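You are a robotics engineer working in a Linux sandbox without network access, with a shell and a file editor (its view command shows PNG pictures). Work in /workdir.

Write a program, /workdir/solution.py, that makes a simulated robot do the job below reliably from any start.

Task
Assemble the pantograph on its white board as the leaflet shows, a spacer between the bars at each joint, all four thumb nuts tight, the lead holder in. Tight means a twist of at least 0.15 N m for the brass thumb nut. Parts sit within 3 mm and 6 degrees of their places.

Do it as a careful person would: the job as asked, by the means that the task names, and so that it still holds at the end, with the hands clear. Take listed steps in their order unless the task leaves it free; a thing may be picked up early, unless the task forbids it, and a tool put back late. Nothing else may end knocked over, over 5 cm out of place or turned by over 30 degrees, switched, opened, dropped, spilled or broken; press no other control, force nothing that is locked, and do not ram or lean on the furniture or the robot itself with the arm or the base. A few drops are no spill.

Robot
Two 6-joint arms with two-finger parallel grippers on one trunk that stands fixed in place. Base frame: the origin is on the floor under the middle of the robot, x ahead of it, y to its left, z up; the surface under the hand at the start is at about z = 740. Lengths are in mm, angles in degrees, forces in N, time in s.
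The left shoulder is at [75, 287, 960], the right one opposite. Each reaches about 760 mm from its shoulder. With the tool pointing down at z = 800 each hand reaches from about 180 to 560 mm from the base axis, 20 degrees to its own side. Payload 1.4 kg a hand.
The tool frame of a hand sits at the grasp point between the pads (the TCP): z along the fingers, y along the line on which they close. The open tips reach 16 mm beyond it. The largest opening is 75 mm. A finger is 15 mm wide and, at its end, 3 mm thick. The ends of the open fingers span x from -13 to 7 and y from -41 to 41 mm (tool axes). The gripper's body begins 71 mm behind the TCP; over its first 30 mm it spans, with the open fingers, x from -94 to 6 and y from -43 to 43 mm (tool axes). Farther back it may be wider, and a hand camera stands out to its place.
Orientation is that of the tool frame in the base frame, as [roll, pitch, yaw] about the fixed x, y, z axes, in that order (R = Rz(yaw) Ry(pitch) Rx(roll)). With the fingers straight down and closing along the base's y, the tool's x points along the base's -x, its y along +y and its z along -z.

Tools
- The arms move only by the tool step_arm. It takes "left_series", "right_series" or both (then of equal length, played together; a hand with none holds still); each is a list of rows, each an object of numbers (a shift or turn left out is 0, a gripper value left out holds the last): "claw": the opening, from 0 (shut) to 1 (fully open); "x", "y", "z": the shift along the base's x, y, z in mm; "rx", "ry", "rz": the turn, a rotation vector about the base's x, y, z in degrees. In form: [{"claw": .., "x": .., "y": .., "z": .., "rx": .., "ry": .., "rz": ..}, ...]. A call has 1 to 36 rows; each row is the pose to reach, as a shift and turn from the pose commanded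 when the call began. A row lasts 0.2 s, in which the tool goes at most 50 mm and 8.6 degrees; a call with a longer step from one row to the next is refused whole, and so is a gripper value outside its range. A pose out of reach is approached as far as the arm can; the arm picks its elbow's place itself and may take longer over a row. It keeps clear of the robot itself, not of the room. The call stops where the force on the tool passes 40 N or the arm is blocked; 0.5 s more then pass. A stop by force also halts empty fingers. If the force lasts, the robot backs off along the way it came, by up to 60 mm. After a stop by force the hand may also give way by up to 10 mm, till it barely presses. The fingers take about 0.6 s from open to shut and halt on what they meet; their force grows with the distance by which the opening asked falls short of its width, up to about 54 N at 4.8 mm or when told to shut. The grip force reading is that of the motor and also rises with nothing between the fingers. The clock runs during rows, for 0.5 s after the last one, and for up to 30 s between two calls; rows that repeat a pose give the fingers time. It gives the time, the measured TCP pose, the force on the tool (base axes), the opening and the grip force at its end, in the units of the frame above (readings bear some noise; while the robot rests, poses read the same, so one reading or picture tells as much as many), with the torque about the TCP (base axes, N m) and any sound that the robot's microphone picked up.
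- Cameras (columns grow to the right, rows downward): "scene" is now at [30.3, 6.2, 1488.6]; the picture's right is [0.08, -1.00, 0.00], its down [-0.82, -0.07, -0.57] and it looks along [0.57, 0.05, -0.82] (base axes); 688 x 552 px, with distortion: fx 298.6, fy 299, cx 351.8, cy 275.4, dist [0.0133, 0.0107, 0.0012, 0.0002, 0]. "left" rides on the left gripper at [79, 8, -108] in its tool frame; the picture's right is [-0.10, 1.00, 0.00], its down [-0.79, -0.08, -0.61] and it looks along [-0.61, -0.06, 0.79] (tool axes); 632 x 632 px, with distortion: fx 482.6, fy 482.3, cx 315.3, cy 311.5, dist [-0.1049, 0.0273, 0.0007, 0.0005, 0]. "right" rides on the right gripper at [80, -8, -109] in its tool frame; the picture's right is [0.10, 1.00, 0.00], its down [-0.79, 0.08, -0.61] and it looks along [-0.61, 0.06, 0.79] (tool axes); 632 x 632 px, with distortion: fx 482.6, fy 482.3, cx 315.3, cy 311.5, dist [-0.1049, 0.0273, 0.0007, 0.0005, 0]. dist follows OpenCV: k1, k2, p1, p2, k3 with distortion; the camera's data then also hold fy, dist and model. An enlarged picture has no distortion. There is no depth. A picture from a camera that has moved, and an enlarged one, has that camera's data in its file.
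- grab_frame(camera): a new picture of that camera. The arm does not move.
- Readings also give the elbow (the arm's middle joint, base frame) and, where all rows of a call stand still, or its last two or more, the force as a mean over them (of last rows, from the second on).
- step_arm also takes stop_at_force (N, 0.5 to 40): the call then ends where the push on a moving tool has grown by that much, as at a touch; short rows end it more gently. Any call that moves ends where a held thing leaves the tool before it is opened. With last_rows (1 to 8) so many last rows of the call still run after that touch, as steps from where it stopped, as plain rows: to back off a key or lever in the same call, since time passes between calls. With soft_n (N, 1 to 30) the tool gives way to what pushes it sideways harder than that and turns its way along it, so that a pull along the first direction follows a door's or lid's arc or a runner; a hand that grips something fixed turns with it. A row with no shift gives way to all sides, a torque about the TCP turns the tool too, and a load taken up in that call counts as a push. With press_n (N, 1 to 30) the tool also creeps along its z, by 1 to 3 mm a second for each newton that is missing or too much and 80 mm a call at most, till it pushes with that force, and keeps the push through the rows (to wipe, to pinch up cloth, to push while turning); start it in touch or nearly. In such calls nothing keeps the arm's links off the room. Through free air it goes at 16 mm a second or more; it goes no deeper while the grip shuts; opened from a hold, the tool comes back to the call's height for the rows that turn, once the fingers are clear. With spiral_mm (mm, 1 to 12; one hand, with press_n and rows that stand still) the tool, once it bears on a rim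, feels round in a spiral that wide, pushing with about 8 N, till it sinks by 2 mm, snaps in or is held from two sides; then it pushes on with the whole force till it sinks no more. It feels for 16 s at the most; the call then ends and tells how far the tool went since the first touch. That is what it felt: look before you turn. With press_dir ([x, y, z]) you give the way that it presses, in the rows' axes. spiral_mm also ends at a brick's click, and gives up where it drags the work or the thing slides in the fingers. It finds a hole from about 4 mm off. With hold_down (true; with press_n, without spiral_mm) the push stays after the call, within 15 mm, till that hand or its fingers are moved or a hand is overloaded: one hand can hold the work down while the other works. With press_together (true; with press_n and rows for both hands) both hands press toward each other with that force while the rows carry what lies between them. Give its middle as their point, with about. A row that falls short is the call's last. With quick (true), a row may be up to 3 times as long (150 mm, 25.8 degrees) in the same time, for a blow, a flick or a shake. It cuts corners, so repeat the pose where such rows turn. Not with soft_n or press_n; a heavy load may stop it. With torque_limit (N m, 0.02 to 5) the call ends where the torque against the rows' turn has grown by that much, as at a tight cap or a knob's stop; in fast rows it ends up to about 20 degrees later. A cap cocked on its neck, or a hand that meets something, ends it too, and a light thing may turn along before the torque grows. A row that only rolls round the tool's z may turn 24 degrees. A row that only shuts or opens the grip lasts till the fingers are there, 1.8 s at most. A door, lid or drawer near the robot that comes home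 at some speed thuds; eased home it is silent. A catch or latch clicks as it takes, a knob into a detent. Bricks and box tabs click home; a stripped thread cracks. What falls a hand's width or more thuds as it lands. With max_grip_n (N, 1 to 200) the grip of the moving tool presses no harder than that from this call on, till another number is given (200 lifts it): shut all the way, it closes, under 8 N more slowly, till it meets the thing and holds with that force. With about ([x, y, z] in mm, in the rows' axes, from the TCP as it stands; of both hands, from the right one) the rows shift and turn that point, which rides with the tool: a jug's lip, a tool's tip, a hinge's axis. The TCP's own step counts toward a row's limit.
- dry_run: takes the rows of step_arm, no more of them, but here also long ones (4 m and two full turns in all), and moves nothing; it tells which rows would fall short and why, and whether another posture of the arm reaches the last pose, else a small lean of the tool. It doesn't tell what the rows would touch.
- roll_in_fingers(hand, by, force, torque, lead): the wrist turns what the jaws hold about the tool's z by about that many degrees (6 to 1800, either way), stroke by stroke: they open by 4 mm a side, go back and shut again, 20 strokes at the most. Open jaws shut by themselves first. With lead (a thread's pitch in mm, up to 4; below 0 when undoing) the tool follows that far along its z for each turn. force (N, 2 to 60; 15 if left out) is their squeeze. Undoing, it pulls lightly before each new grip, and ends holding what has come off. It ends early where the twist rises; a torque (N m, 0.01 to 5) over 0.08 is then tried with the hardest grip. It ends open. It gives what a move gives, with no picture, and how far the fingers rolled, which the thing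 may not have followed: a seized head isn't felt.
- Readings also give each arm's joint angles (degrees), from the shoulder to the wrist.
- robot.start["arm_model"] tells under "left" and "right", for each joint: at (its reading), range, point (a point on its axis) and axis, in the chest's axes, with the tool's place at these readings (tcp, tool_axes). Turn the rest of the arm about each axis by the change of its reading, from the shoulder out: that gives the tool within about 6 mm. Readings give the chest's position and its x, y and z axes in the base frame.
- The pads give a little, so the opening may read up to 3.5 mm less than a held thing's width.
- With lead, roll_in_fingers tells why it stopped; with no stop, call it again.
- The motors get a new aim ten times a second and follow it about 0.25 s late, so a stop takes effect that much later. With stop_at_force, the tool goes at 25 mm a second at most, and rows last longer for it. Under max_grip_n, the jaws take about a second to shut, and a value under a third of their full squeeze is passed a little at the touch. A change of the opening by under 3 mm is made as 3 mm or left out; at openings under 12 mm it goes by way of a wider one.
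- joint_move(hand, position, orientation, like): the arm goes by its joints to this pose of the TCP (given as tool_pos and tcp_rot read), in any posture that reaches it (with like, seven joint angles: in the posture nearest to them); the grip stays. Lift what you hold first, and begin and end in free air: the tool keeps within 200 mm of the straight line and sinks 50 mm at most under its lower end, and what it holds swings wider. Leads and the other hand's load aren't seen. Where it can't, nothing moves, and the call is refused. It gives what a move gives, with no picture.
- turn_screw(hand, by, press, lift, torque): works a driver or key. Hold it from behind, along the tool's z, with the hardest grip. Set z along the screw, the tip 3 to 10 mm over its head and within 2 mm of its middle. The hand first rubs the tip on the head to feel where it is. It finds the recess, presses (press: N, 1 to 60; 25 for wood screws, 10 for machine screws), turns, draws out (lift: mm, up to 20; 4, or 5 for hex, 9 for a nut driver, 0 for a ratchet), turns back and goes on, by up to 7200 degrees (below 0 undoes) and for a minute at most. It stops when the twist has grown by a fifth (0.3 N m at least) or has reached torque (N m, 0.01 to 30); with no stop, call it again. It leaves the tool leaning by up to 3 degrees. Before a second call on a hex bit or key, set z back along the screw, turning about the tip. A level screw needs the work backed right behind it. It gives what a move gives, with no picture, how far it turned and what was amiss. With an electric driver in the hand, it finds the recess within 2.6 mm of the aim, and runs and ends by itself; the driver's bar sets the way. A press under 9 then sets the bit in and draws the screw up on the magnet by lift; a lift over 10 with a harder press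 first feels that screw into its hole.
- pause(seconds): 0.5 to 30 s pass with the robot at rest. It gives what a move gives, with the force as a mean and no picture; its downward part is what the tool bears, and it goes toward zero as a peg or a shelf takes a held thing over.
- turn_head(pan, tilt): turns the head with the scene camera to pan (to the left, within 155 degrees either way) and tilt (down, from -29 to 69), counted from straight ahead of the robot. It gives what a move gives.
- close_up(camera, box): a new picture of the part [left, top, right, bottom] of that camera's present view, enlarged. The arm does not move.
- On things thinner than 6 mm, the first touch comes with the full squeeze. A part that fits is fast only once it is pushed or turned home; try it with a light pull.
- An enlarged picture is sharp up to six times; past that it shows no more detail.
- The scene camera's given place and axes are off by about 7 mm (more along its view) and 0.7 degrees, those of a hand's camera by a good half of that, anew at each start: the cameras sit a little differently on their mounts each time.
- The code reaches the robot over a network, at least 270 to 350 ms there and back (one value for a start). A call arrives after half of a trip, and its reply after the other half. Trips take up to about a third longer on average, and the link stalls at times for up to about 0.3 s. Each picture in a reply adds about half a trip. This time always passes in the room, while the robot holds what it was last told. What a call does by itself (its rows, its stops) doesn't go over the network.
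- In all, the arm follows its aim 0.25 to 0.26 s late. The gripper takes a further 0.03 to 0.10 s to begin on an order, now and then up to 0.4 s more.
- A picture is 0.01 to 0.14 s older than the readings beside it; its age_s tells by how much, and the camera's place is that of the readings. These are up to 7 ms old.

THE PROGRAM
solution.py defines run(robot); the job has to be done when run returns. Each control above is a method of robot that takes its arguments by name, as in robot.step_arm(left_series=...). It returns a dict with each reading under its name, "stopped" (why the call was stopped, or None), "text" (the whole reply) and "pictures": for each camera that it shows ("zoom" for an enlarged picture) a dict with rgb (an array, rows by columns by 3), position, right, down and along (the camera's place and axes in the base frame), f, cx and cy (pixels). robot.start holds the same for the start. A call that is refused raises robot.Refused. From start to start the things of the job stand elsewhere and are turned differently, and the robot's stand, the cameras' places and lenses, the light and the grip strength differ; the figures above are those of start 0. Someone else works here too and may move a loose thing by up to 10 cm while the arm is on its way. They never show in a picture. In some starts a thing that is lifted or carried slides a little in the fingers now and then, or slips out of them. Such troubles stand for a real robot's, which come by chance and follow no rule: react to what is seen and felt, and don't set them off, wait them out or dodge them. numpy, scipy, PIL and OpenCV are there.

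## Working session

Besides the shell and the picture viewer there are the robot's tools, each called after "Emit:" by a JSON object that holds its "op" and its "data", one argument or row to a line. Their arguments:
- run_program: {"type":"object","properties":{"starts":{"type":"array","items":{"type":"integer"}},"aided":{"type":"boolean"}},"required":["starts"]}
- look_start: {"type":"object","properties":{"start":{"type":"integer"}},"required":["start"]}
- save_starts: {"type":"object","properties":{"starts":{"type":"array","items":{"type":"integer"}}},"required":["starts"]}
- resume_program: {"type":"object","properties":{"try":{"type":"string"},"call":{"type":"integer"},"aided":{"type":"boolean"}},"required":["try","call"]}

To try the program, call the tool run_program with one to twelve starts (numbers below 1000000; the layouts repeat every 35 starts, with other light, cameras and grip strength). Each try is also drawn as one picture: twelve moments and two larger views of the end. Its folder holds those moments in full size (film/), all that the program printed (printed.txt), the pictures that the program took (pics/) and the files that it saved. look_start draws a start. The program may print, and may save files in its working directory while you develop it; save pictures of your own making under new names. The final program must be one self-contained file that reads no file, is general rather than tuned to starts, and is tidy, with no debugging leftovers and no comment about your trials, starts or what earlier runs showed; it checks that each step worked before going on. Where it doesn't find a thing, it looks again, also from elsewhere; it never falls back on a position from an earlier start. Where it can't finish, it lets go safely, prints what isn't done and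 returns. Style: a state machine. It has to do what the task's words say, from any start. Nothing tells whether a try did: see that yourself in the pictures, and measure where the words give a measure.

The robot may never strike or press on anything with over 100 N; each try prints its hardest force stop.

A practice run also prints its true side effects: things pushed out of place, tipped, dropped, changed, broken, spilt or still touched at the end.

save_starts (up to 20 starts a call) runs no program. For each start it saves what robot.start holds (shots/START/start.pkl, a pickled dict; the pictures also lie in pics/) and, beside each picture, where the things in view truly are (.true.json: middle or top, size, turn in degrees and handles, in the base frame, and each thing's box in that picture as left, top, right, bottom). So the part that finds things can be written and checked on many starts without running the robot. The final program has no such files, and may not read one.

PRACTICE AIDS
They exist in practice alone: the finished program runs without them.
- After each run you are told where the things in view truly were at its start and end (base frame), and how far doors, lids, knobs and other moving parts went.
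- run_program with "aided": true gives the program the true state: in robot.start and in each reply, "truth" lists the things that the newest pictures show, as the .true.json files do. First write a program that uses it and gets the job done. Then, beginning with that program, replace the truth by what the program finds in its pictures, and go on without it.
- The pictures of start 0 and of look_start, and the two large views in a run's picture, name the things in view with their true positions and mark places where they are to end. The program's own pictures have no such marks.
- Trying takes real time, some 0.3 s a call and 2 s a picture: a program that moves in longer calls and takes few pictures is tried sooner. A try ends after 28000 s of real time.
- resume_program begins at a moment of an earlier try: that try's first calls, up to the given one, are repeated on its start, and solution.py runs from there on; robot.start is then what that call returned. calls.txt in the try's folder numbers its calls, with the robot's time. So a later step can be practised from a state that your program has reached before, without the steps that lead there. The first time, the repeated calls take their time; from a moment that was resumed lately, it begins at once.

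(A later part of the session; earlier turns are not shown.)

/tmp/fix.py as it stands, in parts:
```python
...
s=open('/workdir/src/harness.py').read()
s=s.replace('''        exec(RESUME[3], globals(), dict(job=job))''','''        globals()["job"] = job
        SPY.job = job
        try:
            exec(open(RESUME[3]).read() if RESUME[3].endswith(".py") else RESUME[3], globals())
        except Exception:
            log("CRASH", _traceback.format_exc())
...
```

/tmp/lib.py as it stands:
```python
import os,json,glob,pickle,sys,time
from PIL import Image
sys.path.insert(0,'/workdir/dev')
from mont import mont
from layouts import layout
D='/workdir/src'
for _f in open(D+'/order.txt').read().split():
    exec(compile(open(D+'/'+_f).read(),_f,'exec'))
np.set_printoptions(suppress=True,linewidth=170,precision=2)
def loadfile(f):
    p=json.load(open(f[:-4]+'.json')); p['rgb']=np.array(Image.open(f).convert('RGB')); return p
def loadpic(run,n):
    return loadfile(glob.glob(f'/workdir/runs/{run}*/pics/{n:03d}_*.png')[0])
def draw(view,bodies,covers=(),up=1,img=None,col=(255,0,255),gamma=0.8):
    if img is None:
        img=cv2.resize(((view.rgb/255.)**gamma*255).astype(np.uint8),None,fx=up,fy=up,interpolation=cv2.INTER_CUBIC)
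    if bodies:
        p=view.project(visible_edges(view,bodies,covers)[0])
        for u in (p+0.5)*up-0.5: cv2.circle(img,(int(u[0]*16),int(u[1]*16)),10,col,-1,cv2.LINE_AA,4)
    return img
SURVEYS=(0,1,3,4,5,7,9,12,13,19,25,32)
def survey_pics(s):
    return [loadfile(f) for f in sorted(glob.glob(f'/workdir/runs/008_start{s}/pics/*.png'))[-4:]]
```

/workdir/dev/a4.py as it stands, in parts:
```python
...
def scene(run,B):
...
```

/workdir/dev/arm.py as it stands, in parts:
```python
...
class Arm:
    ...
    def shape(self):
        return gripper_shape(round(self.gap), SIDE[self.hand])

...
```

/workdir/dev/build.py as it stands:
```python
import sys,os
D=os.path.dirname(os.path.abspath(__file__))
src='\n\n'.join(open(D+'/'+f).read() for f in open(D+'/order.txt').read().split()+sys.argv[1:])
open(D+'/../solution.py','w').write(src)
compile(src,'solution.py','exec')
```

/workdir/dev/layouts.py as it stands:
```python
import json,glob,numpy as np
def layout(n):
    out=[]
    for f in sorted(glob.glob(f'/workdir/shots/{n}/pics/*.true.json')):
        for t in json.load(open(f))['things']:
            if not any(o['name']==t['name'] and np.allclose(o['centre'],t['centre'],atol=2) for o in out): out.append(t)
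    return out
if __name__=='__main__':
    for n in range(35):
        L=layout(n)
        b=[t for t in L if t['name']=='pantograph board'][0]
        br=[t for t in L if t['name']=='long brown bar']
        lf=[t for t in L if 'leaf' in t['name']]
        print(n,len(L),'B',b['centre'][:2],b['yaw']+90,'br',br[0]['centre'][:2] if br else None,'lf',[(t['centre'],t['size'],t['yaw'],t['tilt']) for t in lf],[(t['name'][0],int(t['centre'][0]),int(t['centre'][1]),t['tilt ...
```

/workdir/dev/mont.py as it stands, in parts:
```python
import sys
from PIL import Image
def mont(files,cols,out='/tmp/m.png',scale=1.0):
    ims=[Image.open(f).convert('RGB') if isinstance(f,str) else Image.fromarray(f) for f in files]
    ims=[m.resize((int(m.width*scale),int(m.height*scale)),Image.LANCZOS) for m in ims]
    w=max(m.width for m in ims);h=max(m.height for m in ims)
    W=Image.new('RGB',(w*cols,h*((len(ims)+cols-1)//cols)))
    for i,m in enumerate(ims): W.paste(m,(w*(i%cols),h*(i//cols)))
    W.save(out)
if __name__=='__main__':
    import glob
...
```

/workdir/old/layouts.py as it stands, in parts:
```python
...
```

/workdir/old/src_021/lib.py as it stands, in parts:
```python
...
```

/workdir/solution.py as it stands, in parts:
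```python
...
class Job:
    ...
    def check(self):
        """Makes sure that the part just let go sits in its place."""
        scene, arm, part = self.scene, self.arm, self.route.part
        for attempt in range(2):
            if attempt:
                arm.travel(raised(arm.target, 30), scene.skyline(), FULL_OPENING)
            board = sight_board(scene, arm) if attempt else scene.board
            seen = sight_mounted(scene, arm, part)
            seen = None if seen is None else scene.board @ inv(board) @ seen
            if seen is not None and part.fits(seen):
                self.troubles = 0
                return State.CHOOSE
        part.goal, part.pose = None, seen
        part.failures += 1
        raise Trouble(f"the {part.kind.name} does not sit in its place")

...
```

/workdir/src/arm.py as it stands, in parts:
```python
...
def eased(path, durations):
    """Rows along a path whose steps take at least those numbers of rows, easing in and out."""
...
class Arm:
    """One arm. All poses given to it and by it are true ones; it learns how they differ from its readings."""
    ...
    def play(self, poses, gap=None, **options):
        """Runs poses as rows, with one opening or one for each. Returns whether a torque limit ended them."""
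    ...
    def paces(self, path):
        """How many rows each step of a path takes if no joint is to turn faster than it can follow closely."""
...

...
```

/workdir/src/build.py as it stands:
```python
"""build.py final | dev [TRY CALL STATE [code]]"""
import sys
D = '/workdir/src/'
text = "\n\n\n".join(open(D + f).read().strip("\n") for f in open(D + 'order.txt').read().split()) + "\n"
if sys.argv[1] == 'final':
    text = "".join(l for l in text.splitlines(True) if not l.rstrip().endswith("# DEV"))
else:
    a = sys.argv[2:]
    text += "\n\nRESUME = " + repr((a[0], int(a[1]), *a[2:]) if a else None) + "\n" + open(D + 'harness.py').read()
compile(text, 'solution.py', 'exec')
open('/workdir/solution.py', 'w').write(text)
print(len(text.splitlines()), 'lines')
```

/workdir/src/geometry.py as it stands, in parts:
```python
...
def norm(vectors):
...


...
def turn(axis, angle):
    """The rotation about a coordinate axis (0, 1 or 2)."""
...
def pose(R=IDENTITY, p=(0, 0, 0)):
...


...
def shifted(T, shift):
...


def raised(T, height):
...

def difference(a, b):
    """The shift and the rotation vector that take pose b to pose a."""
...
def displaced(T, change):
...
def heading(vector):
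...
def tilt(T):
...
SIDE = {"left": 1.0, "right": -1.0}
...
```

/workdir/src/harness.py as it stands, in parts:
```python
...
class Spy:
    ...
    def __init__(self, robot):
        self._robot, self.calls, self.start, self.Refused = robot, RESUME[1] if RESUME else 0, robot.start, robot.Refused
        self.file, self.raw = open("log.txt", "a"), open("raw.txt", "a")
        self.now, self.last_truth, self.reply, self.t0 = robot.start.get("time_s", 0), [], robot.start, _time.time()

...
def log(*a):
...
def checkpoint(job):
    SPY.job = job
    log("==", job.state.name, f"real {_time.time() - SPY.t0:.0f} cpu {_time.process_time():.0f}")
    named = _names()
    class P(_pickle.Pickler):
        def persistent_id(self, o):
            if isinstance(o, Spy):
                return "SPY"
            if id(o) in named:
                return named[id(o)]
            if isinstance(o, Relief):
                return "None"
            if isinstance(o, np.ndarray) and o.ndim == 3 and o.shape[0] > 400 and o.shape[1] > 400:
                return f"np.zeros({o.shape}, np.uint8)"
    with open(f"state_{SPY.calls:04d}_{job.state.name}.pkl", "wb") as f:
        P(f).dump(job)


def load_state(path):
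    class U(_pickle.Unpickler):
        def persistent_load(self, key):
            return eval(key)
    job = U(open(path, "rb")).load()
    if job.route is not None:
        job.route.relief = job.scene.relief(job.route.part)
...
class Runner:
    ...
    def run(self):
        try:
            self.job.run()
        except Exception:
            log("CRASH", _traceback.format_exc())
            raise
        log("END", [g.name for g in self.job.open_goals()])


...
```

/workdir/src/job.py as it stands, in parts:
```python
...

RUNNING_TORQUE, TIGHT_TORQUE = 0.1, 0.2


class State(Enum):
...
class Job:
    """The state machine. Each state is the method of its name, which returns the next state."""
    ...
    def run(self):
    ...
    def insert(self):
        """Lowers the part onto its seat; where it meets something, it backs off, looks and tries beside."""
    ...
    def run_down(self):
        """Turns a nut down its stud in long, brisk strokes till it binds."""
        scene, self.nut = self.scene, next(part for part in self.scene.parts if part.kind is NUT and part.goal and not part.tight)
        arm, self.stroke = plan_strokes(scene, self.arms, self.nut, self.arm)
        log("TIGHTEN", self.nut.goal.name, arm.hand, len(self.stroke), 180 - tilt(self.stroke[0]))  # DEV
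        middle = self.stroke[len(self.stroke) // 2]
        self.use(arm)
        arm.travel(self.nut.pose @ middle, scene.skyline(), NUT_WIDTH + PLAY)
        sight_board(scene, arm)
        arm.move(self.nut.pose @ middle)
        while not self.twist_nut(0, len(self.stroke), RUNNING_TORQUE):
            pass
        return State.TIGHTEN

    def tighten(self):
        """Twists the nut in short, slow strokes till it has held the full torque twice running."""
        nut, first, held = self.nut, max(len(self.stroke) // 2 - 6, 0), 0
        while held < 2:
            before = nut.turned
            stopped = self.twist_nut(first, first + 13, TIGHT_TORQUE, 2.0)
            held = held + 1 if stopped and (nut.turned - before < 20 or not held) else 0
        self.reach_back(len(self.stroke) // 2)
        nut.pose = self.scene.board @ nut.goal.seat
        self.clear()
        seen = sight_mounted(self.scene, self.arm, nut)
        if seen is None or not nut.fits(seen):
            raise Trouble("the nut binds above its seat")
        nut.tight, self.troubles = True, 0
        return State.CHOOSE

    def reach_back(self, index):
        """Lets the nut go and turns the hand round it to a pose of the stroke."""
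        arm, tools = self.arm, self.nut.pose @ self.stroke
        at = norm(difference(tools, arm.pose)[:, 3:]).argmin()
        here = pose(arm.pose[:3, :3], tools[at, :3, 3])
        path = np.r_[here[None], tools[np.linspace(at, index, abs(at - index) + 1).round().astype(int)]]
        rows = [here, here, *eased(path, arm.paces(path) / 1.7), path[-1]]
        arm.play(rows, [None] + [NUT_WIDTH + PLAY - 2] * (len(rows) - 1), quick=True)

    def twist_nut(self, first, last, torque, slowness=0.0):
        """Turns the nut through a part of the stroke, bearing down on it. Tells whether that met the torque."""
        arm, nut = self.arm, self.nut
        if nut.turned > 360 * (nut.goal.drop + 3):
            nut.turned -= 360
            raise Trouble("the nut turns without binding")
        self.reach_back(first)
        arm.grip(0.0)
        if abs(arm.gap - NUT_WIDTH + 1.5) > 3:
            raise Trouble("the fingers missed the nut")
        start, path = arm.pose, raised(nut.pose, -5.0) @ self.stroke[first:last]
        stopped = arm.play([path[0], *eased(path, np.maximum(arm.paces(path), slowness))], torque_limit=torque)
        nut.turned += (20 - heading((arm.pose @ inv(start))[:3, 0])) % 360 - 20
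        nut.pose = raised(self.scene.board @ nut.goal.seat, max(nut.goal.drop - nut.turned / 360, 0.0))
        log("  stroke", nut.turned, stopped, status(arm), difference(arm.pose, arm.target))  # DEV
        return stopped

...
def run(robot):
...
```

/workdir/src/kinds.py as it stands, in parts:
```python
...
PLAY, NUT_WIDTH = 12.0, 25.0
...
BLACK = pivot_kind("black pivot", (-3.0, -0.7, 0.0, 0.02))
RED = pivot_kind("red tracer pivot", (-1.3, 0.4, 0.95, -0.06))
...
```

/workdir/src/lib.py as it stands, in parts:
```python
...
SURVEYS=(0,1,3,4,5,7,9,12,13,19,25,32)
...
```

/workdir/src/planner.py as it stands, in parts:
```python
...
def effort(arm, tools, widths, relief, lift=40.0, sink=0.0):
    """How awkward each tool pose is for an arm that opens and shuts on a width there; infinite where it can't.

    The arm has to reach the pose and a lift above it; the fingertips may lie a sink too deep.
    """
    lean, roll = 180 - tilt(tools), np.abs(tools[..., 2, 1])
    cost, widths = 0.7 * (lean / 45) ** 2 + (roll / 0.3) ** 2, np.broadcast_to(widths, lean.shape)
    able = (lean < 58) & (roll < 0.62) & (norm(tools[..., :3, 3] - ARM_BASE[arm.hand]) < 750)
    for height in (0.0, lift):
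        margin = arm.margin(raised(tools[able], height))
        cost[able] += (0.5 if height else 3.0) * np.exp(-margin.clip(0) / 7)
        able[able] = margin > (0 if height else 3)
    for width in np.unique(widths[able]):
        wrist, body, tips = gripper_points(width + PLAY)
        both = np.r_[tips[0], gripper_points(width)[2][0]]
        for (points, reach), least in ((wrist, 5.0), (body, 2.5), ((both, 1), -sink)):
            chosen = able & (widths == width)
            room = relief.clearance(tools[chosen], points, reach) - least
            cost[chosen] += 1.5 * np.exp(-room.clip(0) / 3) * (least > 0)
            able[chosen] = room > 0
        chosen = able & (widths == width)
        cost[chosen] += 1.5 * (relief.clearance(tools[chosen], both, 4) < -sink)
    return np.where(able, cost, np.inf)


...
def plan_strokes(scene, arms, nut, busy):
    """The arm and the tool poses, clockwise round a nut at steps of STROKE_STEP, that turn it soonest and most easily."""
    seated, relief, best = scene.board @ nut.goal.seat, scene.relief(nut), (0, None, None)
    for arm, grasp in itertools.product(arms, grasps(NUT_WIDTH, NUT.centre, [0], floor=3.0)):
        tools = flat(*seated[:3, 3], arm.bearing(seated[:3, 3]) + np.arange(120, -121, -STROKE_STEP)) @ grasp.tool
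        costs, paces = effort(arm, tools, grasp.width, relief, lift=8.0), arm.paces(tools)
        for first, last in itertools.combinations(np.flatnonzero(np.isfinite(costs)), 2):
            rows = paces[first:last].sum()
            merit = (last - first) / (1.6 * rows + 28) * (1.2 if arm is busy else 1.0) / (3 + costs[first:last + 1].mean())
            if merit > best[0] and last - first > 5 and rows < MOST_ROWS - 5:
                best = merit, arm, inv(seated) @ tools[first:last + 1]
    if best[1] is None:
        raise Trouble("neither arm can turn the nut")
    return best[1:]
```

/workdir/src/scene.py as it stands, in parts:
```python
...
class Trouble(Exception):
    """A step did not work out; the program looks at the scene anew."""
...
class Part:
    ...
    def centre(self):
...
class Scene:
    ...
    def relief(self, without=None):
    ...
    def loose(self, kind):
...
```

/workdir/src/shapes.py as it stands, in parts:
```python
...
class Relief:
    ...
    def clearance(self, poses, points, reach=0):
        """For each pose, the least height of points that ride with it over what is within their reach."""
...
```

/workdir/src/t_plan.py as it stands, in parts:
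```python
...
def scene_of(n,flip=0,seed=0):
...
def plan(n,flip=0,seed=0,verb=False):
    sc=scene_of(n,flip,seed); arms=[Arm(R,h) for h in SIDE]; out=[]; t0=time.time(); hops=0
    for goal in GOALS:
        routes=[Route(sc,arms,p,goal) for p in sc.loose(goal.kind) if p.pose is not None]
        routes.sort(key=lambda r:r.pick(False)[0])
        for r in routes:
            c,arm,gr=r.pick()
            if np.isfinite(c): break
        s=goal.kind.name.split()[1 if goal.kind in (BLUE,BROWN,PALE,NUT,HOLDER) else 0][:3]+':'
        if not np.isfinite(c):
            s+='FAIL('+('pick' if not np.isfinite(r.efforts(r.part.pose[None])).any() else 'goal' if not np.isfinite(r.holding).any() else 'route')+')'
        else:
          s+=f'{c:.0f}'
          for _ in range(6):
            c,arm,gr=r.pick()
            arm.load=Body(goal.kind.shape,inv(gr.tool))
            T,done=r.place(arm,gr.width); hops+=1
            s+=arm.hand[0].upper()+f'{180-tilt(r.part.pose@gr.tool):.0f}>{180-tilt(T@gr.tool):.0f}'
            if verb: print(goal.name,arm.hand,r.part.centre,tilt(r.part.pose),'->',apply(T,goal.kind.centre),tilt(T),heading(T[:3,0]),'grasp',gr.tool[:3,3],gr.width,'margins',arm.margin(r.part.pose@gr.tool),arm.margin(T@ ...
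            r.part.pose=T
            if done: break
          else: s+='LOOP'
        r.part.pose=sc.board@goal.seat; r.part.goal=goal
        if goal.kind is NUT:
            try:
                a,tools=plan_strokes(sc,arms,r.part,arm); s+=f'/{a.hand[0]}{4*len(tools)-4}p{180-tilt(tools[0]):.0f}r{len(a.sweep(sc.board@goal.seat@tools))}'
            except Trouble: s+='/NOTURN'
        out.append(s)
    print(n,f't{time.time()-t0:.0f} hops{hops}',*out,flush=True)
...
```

```bash
cd /workdir; sed -i 's/r{len(a.sweep(sc.board@goal.seat@tools))}/r{a.paces(sc.board@goal.seat@tools).sum():.0f}/' src/t_plan.py
cat > src/t_job.py <<'EOF'
import sys; sys.path.insert(0,'/workdir/src')
import lib
from lib import *
from t_plan import scene_of, R as R0
class Fake:
    Refused=KeyError
    def __init__(s):
        s.start=R0.start; s.t=0; s.calls=0; s.T={}; s.gap={h:75.0 for h in SIDE}
        for h in SIDE:
            r,p,y=s.start[h+'_tcp_rot']; s.T[h]=pose(turn(2,y)@turn(1,p)@turn(0,r),s.start[h+'_tool_pos'])
    def step_arm(s,**k):
        h=[h for h in SIDE if h+'_series' in k][0]; rows=k[h+'_series']; assert len(rows)<=36
        T0=s.T[h]; stopped=None; s.calls+=1; s.t+=0.85
        for r in rows:
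            T=displaced(T0,np.array([r[q] for q in ('x','y','z','rx','ry','rz')]))
            d=norm(difference(T,s.T[h]).reshape(2,3)); assert (d<np.array([50,8.6])*(3 if k.get('quick') else 1)).all(),d
            s.T[h]=T; s.t+=0.2
            if 'claw' in r:
                g=r['claw']*75 or ((NUT_WIDTH if job.state in (State.RUN_DOWN,State.TIGHTEN) else job.grasp.width)-1.4)
                s.t+=0.5*(g!=s.gap[h]); s.gap[h]=g
            if 'torque_limit' in k and job.nut.turned-r['rz']>2160+k['torque_limit']/0.0085: stopped='torque'; break
        out={'stopped':stopped,'text':''}
        for h in SIDE:
            out[h+'_tcp_rot']=Rotation.from_matrix(s.T[h][:3,:3]).as_euler('xyz',degrees=True); out[h+'_tool_pos']=s.T[h][:3,3]; out[h+'_finger_gap']=s.gap[h]
        return out
def pic(v):
    robot.t+=0.55; robot.calls+=1; return v
lib.sight_loose=lambda sc,a,p: pic(p.pose)
lib.sight_load=lambda a,k: pic(False)
lib.sight_board=lambda sc,a: pic(sc.board)
lib.sight_mounted=lambda sc,a,p: pic(p.pose)
lib.status=lambda a:''
last=[0,0]
def cp(j):
    if VERB: print(f'{robot.calls} {robot.t:.0f} cpu {time.process_time():.0f}',j.state.name)
lib.checkpoint=cp
VERB=sys.argv[1]=='v'
if VERB: lib.log=lambda *a: print('    ',*a) if a[0] in ('FETCH','TIGHTEN','TROUBLE','CARRY') else None
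for n in sys.argv[2:]:
    robot=Fake(); job=Job(robot); job.scene=scene_of(int(n)); job.state=State.CHOOSE; job.scene.survey=lambda:None; job.PATIENCE=1
    for a in job.arms: a.samples=[1]
    t0=time.process_time(); job.run(); print(n,'calls',robot.calls,'sim',round(robot.t),'cpu',round(time.process_time()-t0),flush=True)
EOF
timeout 550 python3 src/t_job.py v 23 2>&1 | cut -c1-170 | awk 'NR<30 || /TIGHT|RUN_|TROUBLE|Error|File|calls|FINISH/'
```

```text
0 0 cpu 2 CHOOSE
0 0 cpu 3 FETCH
     FETCH green pencil socket in the pencil pocket right cost 0.4813051032407908 at [ 573.  -418.   762.5] lean 20.0 width 20
8 17 cpu 3 CARRY
     CARRY True [ 454.31 -129.82  764.  ] lean 20.0
10 21 cpu 3 INSERT
18 33 cpu 3 CHECK
19 33 cpu 3 CHOOSE
19 33 cpu 4 FETCH
     FETCH red tracer pivot in the tracer pocket right cost 0.6954688191026981 at [ 619.  -312.   757.5] lean 28.0 width 6
26 44 cpu 4 CARRY
     CARRY True [450.05  -7.9  759.  ] lean 28.0
28 49 cpu 4 INSERT
36 61 cpu 4 CHECK
37 61 cpu 4 CHOOSE
37 61 cpu 4 FETCH
     FETCH black pivot in the top pocket right cost 1.7265752866372508 at [ 489.  -187.   757.5] lean 40.0 width 6
44 72 cpu 5 CARRY
     CARRY True [629.94  -1.61 759.  ] lean 40.0
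46 76 cpu 5 INSERT
54 88 cpu 5 CHECK
55 88 cpu 5 CHOOSE
55 88 cpu 5 FETCH
     FETCH black pivot in the left pocket right cost 1.4867851400392373 at [ 688.  -403.   757.5] lean 40.0 width 6
62 100 cpu 5 CARRY
     CARRY True [537.87  56.21 759.  ] lean 40.0
64 106 cpu 5 INSERT
72 118 cpu 5 CHECK
73 119 cpu 5 CHOOSE
303 487 cpu 15 RUN_DOWN
     TIGHTEN thumb nut on the top joint right 19 48.0
399 783 cpu 15 TIGHTEN
426 827 cpu 16 RUN_DOWN
     TIGHTEN thumb nut on the left joint left 35 20.0
478 1026 cpu 17 TIGHTEN
506 1076 cpu 18 RUN_DOWN
     TIGHTEN thumb nut on the right joint right 35 20.0
557 1261 cpu 18 TIGHTEN
584 1304 cpu 19 RUN_DOWN
     TIGHTEN thumb nut on the tracer joint right 55 10.000000000000028
620 1456 cpu 19 TIGHTEN
651 1510 cpu 21 FINISH
23 calls 652 sim 1515 cpu 19
```

```bash
cd /workdir; python3 - <<'EOF'
p='src/job.py'; s=open(p).read()
s=s.replace('''        while not self.twist_nut(0, len(self.stroke), RUNNING_TORQUE):
            pass
''','''        while not self.twist_nut(0, len(self.stroke), RUNNING_TORQUE, BRISK if self.nut.turned < 4.9 * 360 else 1.0):
            pass
''')
s=s.replace("max(len(self.stroke) // 2 - 6, 0), 0","max(len(self.stroke) // 2 - 4, 0), 0")
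s=s.replace("self.twist_nut(first, first + 13, TIGHT_TORQUE, 2.0)","self.twist_nut(first, first + 9, TIGHT_TORQUE, SLOW)")
s=s.replace("self.reach_back(len(self.stroke) // 2)","self.reach_back(len(self.stroke) // 2, None)")
s=s.replace("RUNNING_TORQUE, TIGHT_TORQUE = 0.1, 0.2\n","RUNNING_TORQUE, TIGHT_TORQUE = 0.1, 0.2\nBRISK, SLOW = 1.7, 0.25\n")
old=s[s.index("    def reach_back(self"):s.index("        nut.turned += ")]
new='''    def reach_back(self, index, gap):
        """Lets the nut go, turns the hand round it to a pose of the stroke and goes to an opening there."""
        arm, tools = self.arm, self.nut.pose @ self.stroke
        at = norm(difference(tools, arm.pose)[:, 3:]).argmin()
        here = pose(arm.pose[:3, :3], tools[at, :3, 3])
        path = np.r_[here[None], tools[np.linspace(at, index, abs(at - index) + 1).round().astype(int)]]
        opened = [here, *eased(path, arm.paces(path) / BRISK), path[-1]]
        arm.play([here, *opened, path[-1]], [None, *[NUT_WIDTH + PLAY - 2] * len(opened), gap], quick=True)

    def twist_nut(self, first, last, torque, haste):
        """Turns the nut through a part of the stroke, bearing down on it. Tells whether that met the torque."""
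        arm, nut = self.arm, self.nut
        if nut.turned > 360 * (nut.goal.drop + 3):
            nut.turned -= 360
            raise Trouble("the nut turns without binding")
        self.reach_back(first, 0.0)
        if abs(arm.gap - NUT_WIDTH + 1.5) > 3:
            raise Trouble("the fingers missed the nut")
        start, path = arm.pose, raised(nut.pose, -5.0) @ self.stroke[first:last]
        stopped = arm.play([path[0], *eased(path, arm.paces(path) / haste)], torque_limit=torque, quick=haste > 1)
'''
s=s.replace(old,new)
open(p,'w').write(s)
p='src/planner.py'; s=open(p).read()
s=s.replace("(1.6 * rows + 28)","(1.3 * rows + 22)")
open(p,'w').write(s)
EOF
timeout 550 python3 src/t_job.py v 23 2>&1 | cut -c1-170 | awk '/TIGHT|RUN_|TROUBLE|Error|File|calls|FINISH/'; python3 dev/layouts.py | cut -c1-260
```

```text
303 487 cpu 16 RUN_DOWN
     TIGHTEN thumb nut on the top joint right 19 48.0
368 732 cpu 16 TIGHTEN
393 774 cpu 17 RUN_DOWN
     TIGHTEN thumb nut on the left joint left 35 20.0
429 939 cpu 18 TIGHTEN
455 987 cpu 18 RUN_DOWN
     TIGHTEN thumb nut on the right joint right 35 20.0
490 1138 cpu 19 TIGHTEN
515 1179 cpu 19 RUN_DOWN
     TIGHTEN thumb nut on the tracer joint right 55 10.000000000000028
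540 1300 cpu 20 TIGHTEN
569 1353 cpu 21 FINISH
23 calls 570 sim 1358 cpu 18
0 16 B [565.0, 92.0] -5.0 br [553.0, 375.0] lf [] [('b', 652, -384, 90)]
1 16 B [431.0, 106.0] -2.0 br [403.0, 375.0] lf [] [('b', 401, -47, 71)]
2 16 B [485.0, 139.0] 2.0 br [503.0, 425.0] lf [] []
3 16 B [502.0, 156.0] -1.0 br [503.0, 425.0] lf [] [('b', 577, -2, 72)]
4 16 B [569.0, 102.0] 1.0 br [553.0, 375.0] lf [] [('b', 510, -54, 71)]
5 16 B [471.0, 57.0] 0.0 br [453.0, 325.0] lf [] [('b', 382, -107, 77), ('b', 458, -101, 74)]
6 16 B [467.0, 80.0] -1.0 br [453.0, 375.0] lf [] [('b', 639, -161, 90)]
7 16 B [408.0, 180.0] 1.0 br [403.0, 475.0] lf [] [('b', 595, -63, 90)]
8 16 B [459.0, 94.0] -3.0 br [453.0, 375.0] lf [] [('b', 550, -378, 90)]
9 16 B [568.0, -5.0] 0.0 br [553.0, 275.0] lf [] [('b', 720, -226, 28), ('b', 426, -148, 90)]
10 16 B [430.0, 3.0] 2.0 br [453.0, 275.0] lf [] [('b', 258, -418, 90)]
11 16 B [586.0, 90.0] 3.0 br [553.0, 375.0] lf [] [('b', 361, -170, 90)]
12 16 B [420.0, 148.0] 5.0 br [403.0, 425.0] lf [] [('b', 580, -31, 63), ('b', 394, -332, 90)]
13 16 B [568.0, 145.0] 0.0 br [553.0, 425.0] lf [] [('b', 667, -5, 67)]
14 16 B [469.0, 150.0] 0.0 br [503.0, 425.0] lf [] [('b', 689, -250, 90), ('b', 686, -165, 90)]
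15 16 B [494.0, 2.0] 3.0 br [503.0, 275.0] lf [] [('b', 528, -152, 72)]
16 16 B [520.0, 2.0] -1.0 br [503.0, 275.0] lf [] [('b', 557, -150, 67)]
17 16 B [440.0, 194.0] -3.0 br [453.0, 475.0] lf [] [('r', 390, -280, 90)]
18 16 B [526.0, 50.0] 2.0 br [503.0, 325.0] lf [] [('b', 682, -164, 90)]
19 16 B [438.0, 43.0] 0.0 br [453.0, 325.0] lf [] [('b', 620, -267, 26)]
20 16 B [450.0, 52.0] -1.0 br [453.0, 325.0] lf [] [('b', 511, -102, 70)]
21 16 B [449.0, 89.0] 0.0 br [453.0, 375.0] lf [] [('b', 648, -254, 90)]
22 16 B [480.0, 201.0] 4.0 br [453.0, 475.0] lf [] []
23 16 B [533.0, -5.0] 2.0 br [553.0, 275.0] lf [] []
24 16 B [491.0, 159.0] -1.0 br [503.0, 425.0] lf [] [('b', 577, -1, 74)]
25 16 B [527.0, 36.0] -3.0 br [553.0, 325.0] lf [] [('b', 694, -98, 90), ('r', 530, -435, 90)]
26 16 B [446.0, 89.0] -1.0 br [453.0, 375.0] lf [] []
27 16 B [480.0, 96.0] 6.0 br [503.0, 375.0] lf [] [('b', 690, -175, 90), ('b', 685, -121, 90)]
28 16 B [398.0, 0.0] 3.0 br [403.0, 275.0] lf [] [('b', 368, -475, 90)]
29 16 B [498.0, 139.0] -3.0 br [503.0, 425.0] lf [] []
30 16 B [536.0, 99.0] -1.0 br [503.0, 375.0] lf [] []
31 16 B [428.0, 90.0] 2.0 br [403.0, 375.0] lf [] []
32 16 B [419.0, -15.0] 1.0 br [453.0, 275.0] lf [] [('b', 631, -194, 58)]
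33 16 B [514.0, 152.0] 2.0 br [503.0, 425.0] lf [] [('b', 468, -1, 69)]
34 16 B [532.0, -5.0] 3.0 br [503.0, 275.0] lf [] [('b', 507, -490, 90)]
```

```bash
cd /workdir; cat src/t_far.py; python3 - <<'EOF'
import sys; sys.path.insert(0,'/workdir/dev')
from layouts import layout
for n in (0,6,9,13,14,18,21,25,27,32,19,12,7):
    print(n,[(t['centre'],t['yaw'],t['tilt'],t['size']) for t in layout(n) if 'pivot' in t['name'] and 'board' not in t['name'] and t['tilt']>3])
EOF
python3 - <<'EOF'
import sys; sys.path.insert(0,'/workdir/src')
from lib import *
from t_plan import scene_of
for n in (0,7,9,12,13,19,25,32):
    sc=scene_of(n)
    print(n,[(p.centre.round(),round(tilt(p.pose)),round(heading(p.pose[:3,2]))) for p in sc.parts if p.pose is not None and p.kind in (BLACK,RED) and tilt(p.pose)>10], sc.leaflet[:2,3])
EOF
```

```text
from t_plan import *
arms=[Arm(R,h) for h in SIDE]
tools=np.array([g.tool for g in BLACK.grasps]); w=np.array([g.width for g in BLACK.grasps])
ims=[]
for n,at in ((25,(694,-98)),(27,(690,-175)),(27,(685,-121)),(13,(667,-5)),(9,(720,-226)),(14,(686,-165)),(14,(689,-250)),(18,(682,-164))):
    sc=scene_of(n); p=min([p for p in sc.loose(BLACK) if p.pose is not None],key=lambda p:norm(p.centre[:2]-at))
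    rel=sc.relief(p); print(n,p.centre,tilt(p.pose),heading(p.pose[:3,2]),'board',sc.board[:2,3])
    for arm in arms:
        T=p.pose@tools; e=effort(arm,T,w,rel); lean=180-tilt(T)
        ok=(arm.margin(T)>3)&(lean<58)&(np.abs(T[:,2,1])<.62)
        print('  ',arm.hand,'best',e.min(),'reachable',ok.sum(),'lift',(ok&(arm.margin(raised(T,40))>0)).sum())
        rows=[]
        for k in np.flatnonzero(ok):
            rooms=[rel.clearance(T[k:k+1],pt,r)[0] for pt,r in gripper_points(w[k]+12)]
            rows.append((min(rooms[1]-2.5,rooms[2]),w[k],lean[k],arm.margin(raised(T[k],40)),*rooms))
        for r in sorted(rows)[::-1][:2]: print('      ',np.array(r))
    h=sc.relief().levels[0][350:950,350:1150]
    im=cv2.applyColorMap(np.clip((h-738)*5,0,255).astype(np.uint8),cv2.COLORMAP_JET)[::-1,::-1,::-1].copy()
    cv2.circle(im,(int(799-(p.centre[1]+500)),int(599-(p.centre[0]-250))),30,(255,255,255),2); cv2.putText(im,str(n),(10,40),0,1.3,(255,255,255),2); ims.append(im)
mont(ims,4,scale=0.6)
0 [([652.0, -384.0, 750.0], 115.0, 90, [20.0, 20.0, 47.0])]
6 [([639.0, -161.0, 750.0], -116.0, 90, [20.0, 20.0, 47.0])]
9 [([720.0, -226.0, 767.0], 129.0, 28, [20.0, 20.0, 47.0]), ([426.0, -148.0, 750.0], 160.0, 90, [20.0, 20.0, 47.0])]
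13 [([667.0, -5.0, 758.0], 109.0, 67, [20.0, 20.0, 47.0])]
14 [([689.0, -250.0, 750.0], -123.0, 90, [20.0, 20.0, 47.0]), ([686.0, -165.0, 750.0], -65.0, 90, [20.0, 20.0, 47.0])]
18 [([682.0, -164.0, 750.0], 114.0, 90, [20.0, 20.0, 47.0])]
21 [([648.0, -254.0, 750.0], 8.0, 90, [20.0, 20.0, 47.0])]
25 [([694.0, -98.0, 750.0], 168.0, 90, [20.0, 20.0, 47.0]), ([530.0, -435.0, 750.0], -98.0, 90, [20.0, 20.0, 47.0])]
27 [([690.0, -175.0, 750.0], 156.0, 90, [20.0, 20.0, 47.0]), ([685.0, -121.0, 750.0], -118.0, 90, [20.0, 20.0, 47.0])]
32 [([631.0, -194.0, 760.0], 22.0, 58, [20.0, 20.0, 47.0])]
19 [([620.0, -267.0, 767.0], -47.0, 26, [20.0, 20.0, 47.0])]
12 [([580.0, -31.0, 759.0], -60.0, 63, [20.0, 20.0, 47.0]), ([394.0, -332.0, 750.0], 2.0, 90, [20.0, 20.0, 47.0])]
7 [([595.0, -63.0, 750.0], 108.0, 90, [20.0, 20.0, 47.0])]
0 [(array([ 651., -379.,  750.]), 90, -54)] [754.26  85.93]
7 [(array([573., -64., 750.]), 90, 18)] [573.98 197.88]
9 [(array([ 408., -166.,  750.]), 90, 71), (array([ 700., -228.,  754.]), 28, 0)] [720.79  55.39]
12 [(array([570., -33., 756.]), 63, 32), (array([ 399., -314.,  750.]), 90, -88)] [586.58 150.33]
13 [(array([673., -23., 753.]), 67, 108), (array([ 534., -281.,  759.]), 90, -29)] [740.09 207.45]
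19 [(array([ 612., -270.,  754.]), 25, 0)] [644.49 101.93]
25 [(array([ 536., -417.,  750.]), 90, -79), (array([ 695., -106.,  750.]), 90, 79)] [736.86  52.39]
32 [(array([ 611., -195.,  755.]), 60, 23)] [626.97  -1.28]
```

```bash
cd /workdir; cat > src/t_far.py <<'EOF'
from t_plan import *
arms=[Arm(R,h) for h in SIDE]
def table(sc,p,sink):
    rel=sc.relief(p); tools=np.array([g.tool for g in BLACK.grasps]); w=np.array([g.width for g in BLACK.grasps]); c=np.array([g.cost for g in BLACK.grasps])
    e=np.array([effort(a,p.pose@tools,w,rel,sink=sink)+c/2 for a in arms]); a,k=np.unravel_index(e.argmin(),e.shape)
    return '   --   ' if np.isinf(e.min()) else f'{e.min():3.0f}w{w[k]:.0f}r{abs((p.pose@tools[k])[2,1])*10:.0f}'.ljust(8)
print(len(BLACK.grasps))
for n,at in ((25,(694,-98)),(27,(690,-175)),(27,(685,-121)),(14,(686,-165)),(14,(689,-250)),(18,(682,-164)),(13,(667,-5)),(9,(720,-226))):
    sc=scene_of(n); p=min([p for p in sc.loose(BLACK) if p.pose is not None],key=lambda p:norm(p.centre[:2]-at))
    if n not in SURVEYS: sc.leaflet=shifted(sc.leaflet,[-15,0,0])
    for sink in (0,2.5):
        out=[]
        if n in (13,9): out=[table(sc,p,sink)]
        else:
          for yaw in range(0,360,20):
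            Rm=turn(2,yaw)@turn(1,90); p.pose=pose(Rm,np.array([*at,750])-Rm@[0,0,23.5])
            out.append(table(sc,p,sink) if sc.relief(p).clearance(p.pose[None],BLACK.shape.skin)[0]>-1 else '   xx   ')
        print(n,at,sink,*out,flush=True)
EOF
time python3 src/t_far.py; sed -i 's/(roll < 0.62)/(roll < 0.8)/' src/planner.py; time python3 src/t_far.py
```

```text
744
25 (694, -98) 0   1w20r0   1w20r0   1w20r0    --       --       --       --      4w47r0   4w6r0    1w6r0    1w6r0    1w6r0     --       --       --       --      4w47r0    --   
25 (694, -98) 2.5   1w20r0   1w20r0   1w20r0   3w6r3     --       --      3w47r0   4w6r3    2w6r3    1w6r0    1w6r0    1w6r0    2w6r3     --       --      3w47r0   4w47r0   3w6r3 
27 (690, -175) 0   1w6r0    1w6r0     --       --       --       --       --       --      2w20r0   1w6r0    1w20r0    --       --       --       --       --       --      1w6r0 
27 (690, -175) 2.5   1w6r0    1w6r0    3w6r3     --       --       --       --       --      2w20r0   1w6r0    1w20r0   3w6r3     --       --       --       --      3w6r3    1w6r0 
27 (685, -121) 0    xx       xx       xx       xx       xx       --       --       xx       xx       xx       xx       xx       xx       xx       xx       xx       --      3w20r0
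27 (685, -121) 2.5    xx       xx       xx       xx       xx       --       --       xx       xx       xx       xx       xx       xx       xx       xx       xx       --      3w20r0
14 (686, -165) 0    --       --       --       --       --       --       --       --       --       --       --       --       --       --       --       --       --       --   
14 (686, -165) 2.5    --       --       --       --       --       --       --       --       --       --       --       --       --       --       --       --       --       --   
14 (689, -250) 0    --      1w20r0   1w20r0    --       --      2w47r0   1w47r0   2w47r0   1w20r0   2w6r0    1w20r0   1w20r0    --      3w6r3    2w47r0   1w47r0   2w47r0   2w6r0 
14 (689, -250) 2.5   2w6r3    1w20r0   1w20r0    --      3w6r3    2w47r0   1w47r0   2w47r0   1w20r0   2w6r0    1w20r0   1w20r0   3w6r3    3w6r3    2w47r0   1w47r0   2w47r0   2w6r0 
18 (682, -164) 0    xx       xx       xx       xx       --       xx       xx       xx       xx       xx       xx       xx       xx       xx       xx       --       xx       xx   
18 (682, -164) 2.5    xx       xx       xx       xx       --       xx       xx       xx       xx       xx       xx       xx       xx       xx       xx       --       xx       xx   
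13 (667, -5) 0    --   
13 (667, -5) 2.5    --   
9 (720, -226) 0   1w6r1 
9 (720, -226) 2.5   1w6r1 
744
25 (694, -98) 0   1w20r0   1w20r0   1w20r0    --       --       --       --      4w47r0   4w6r0    1w6r0    1w6r0    1w6r0     --       --       --       --      4w47r0    --   
25 (694, -98) 2.5   1w20r0   1w20r0   1w20r0   3w6r3    6w6r6    6w6r6    3w47r0   4w6r3    2w6r3    1w6r0    1w6r0    1w6r0    2w6r3    6w6r6    6w6r6    3w47r0   4w47r0   3w6r3 
27 (690, -175) 0   1w6r0    1w6r0     --       --       --       --       --       --      2w20r0   1w6r0    1w20r0    --       --       --       --       --       --      1w6r0 
27 (690, -175) 2.5   1w6r0    1w6r0    3w6r3     --       --       --       --       --      2w20r0   1w6r0    1w20r0   3w6r3     --       --       --       --      3w6r3    1w6r0 
27 (685, -121) 0    xx       xx       xx       xx       xx       --       --       xx       xx       xx       xx       xx       xx       xx       xx       xx       --      3w20r0
27 (685, -121) 2.5    xx       xx       xx       xx       xx       --      8w6r6     xx       xx       xx       xx       xx       xx       xx       xx       xx       --      3w20r0
14 (686, -165) 0    --       --       --       --       --       --       --       --       --       --       --       --       --       --       --       --       --       --   
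14 (686, -165) 2.5    --       --       --       --       --       --       --       --       --       --       --       --       --       --       --       --       --       --   
14 (689, -250) 0    --      1w20r0   1w20r0    --       --      2w47r0   1w47r0   2w47r0   1w20r0   2w6r0    1w20r0   1w20r0    --      3w6r3    2w47r0   1w47r0   2w47r0   2w6r0 
14 (689, -250) 2.5   2w6r3    1w20r0   1w20r0    --      3w6r3    2w47r0   1w47r0   2w47r0   1w20r0   2w6r0    1w20r0   1w20r0   3w6r3    3w6r3    2w47r0   1w47r0   2w47r0   2w6r0 
18 (682, -164) 0    xx       xx       xx       xx       --       xx       xx       xx       xx       xx       xx       xx       xx       xx       xx       --       xx       xx   
18 (682, -164) 2.5    xx       xx       xx       xx       --       xx       xx       xx       xx       xx       xx       xx       xx       xx       xx       --       xx       xx   
13 (667, -5) 0    --   
13 (667, -5) 2.5    --   
9 (720, -226) 0   1w6r1 
9 (720, -226) 2.5   1w6r1 
real	0m39.526s
user	0m36.053s
sys	0m3.940s

real	0m47.903s
user	0m43.681s
sys	0m4.626s
```

```bash
cd /workdir; python3 - <<'EOF'
p='src/harness.py'; s=open(p).read()
s=s.replace('''        P(f).dump(job)
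''','''        P(f).dump(job)
    SPY.troubles += job.state is State.RECOVER
    if job.state.name == STOP or SPY.troubles > 9 or _time.time() - SPY.t0 > 7200:
        raise Enough()


class Enough(Exception):
    pass
''')
s=s.replace('''            self.job.run()
''','''            self.job.run()
        except Enough:
            log("STOPPED")
''')
s=s.replace('''        self.file, self.raw =''','''        self.troubles = 0
        self.file, self.raw =''')
open(p,'w').write(s)
p='src/build.py'; s=open(p).read()
s=s.replace('import sys','import os, sys').replace('''+ "\\n" + open(D + 'harness.py')''','''+ f"\\nSTOP = {os.environ.get('STOP')!r}\\n" + open(D + 'harness.py')''')
open(p,'w').write(s)
EOF
STOP=CALIBRATE python3 src/build.py dev; grep -n "^STOP\|^RESUME" solution.py
```

```text
2009 lines
1858:RESUME = None
1859:STOP = 'CALIBRATE'
```

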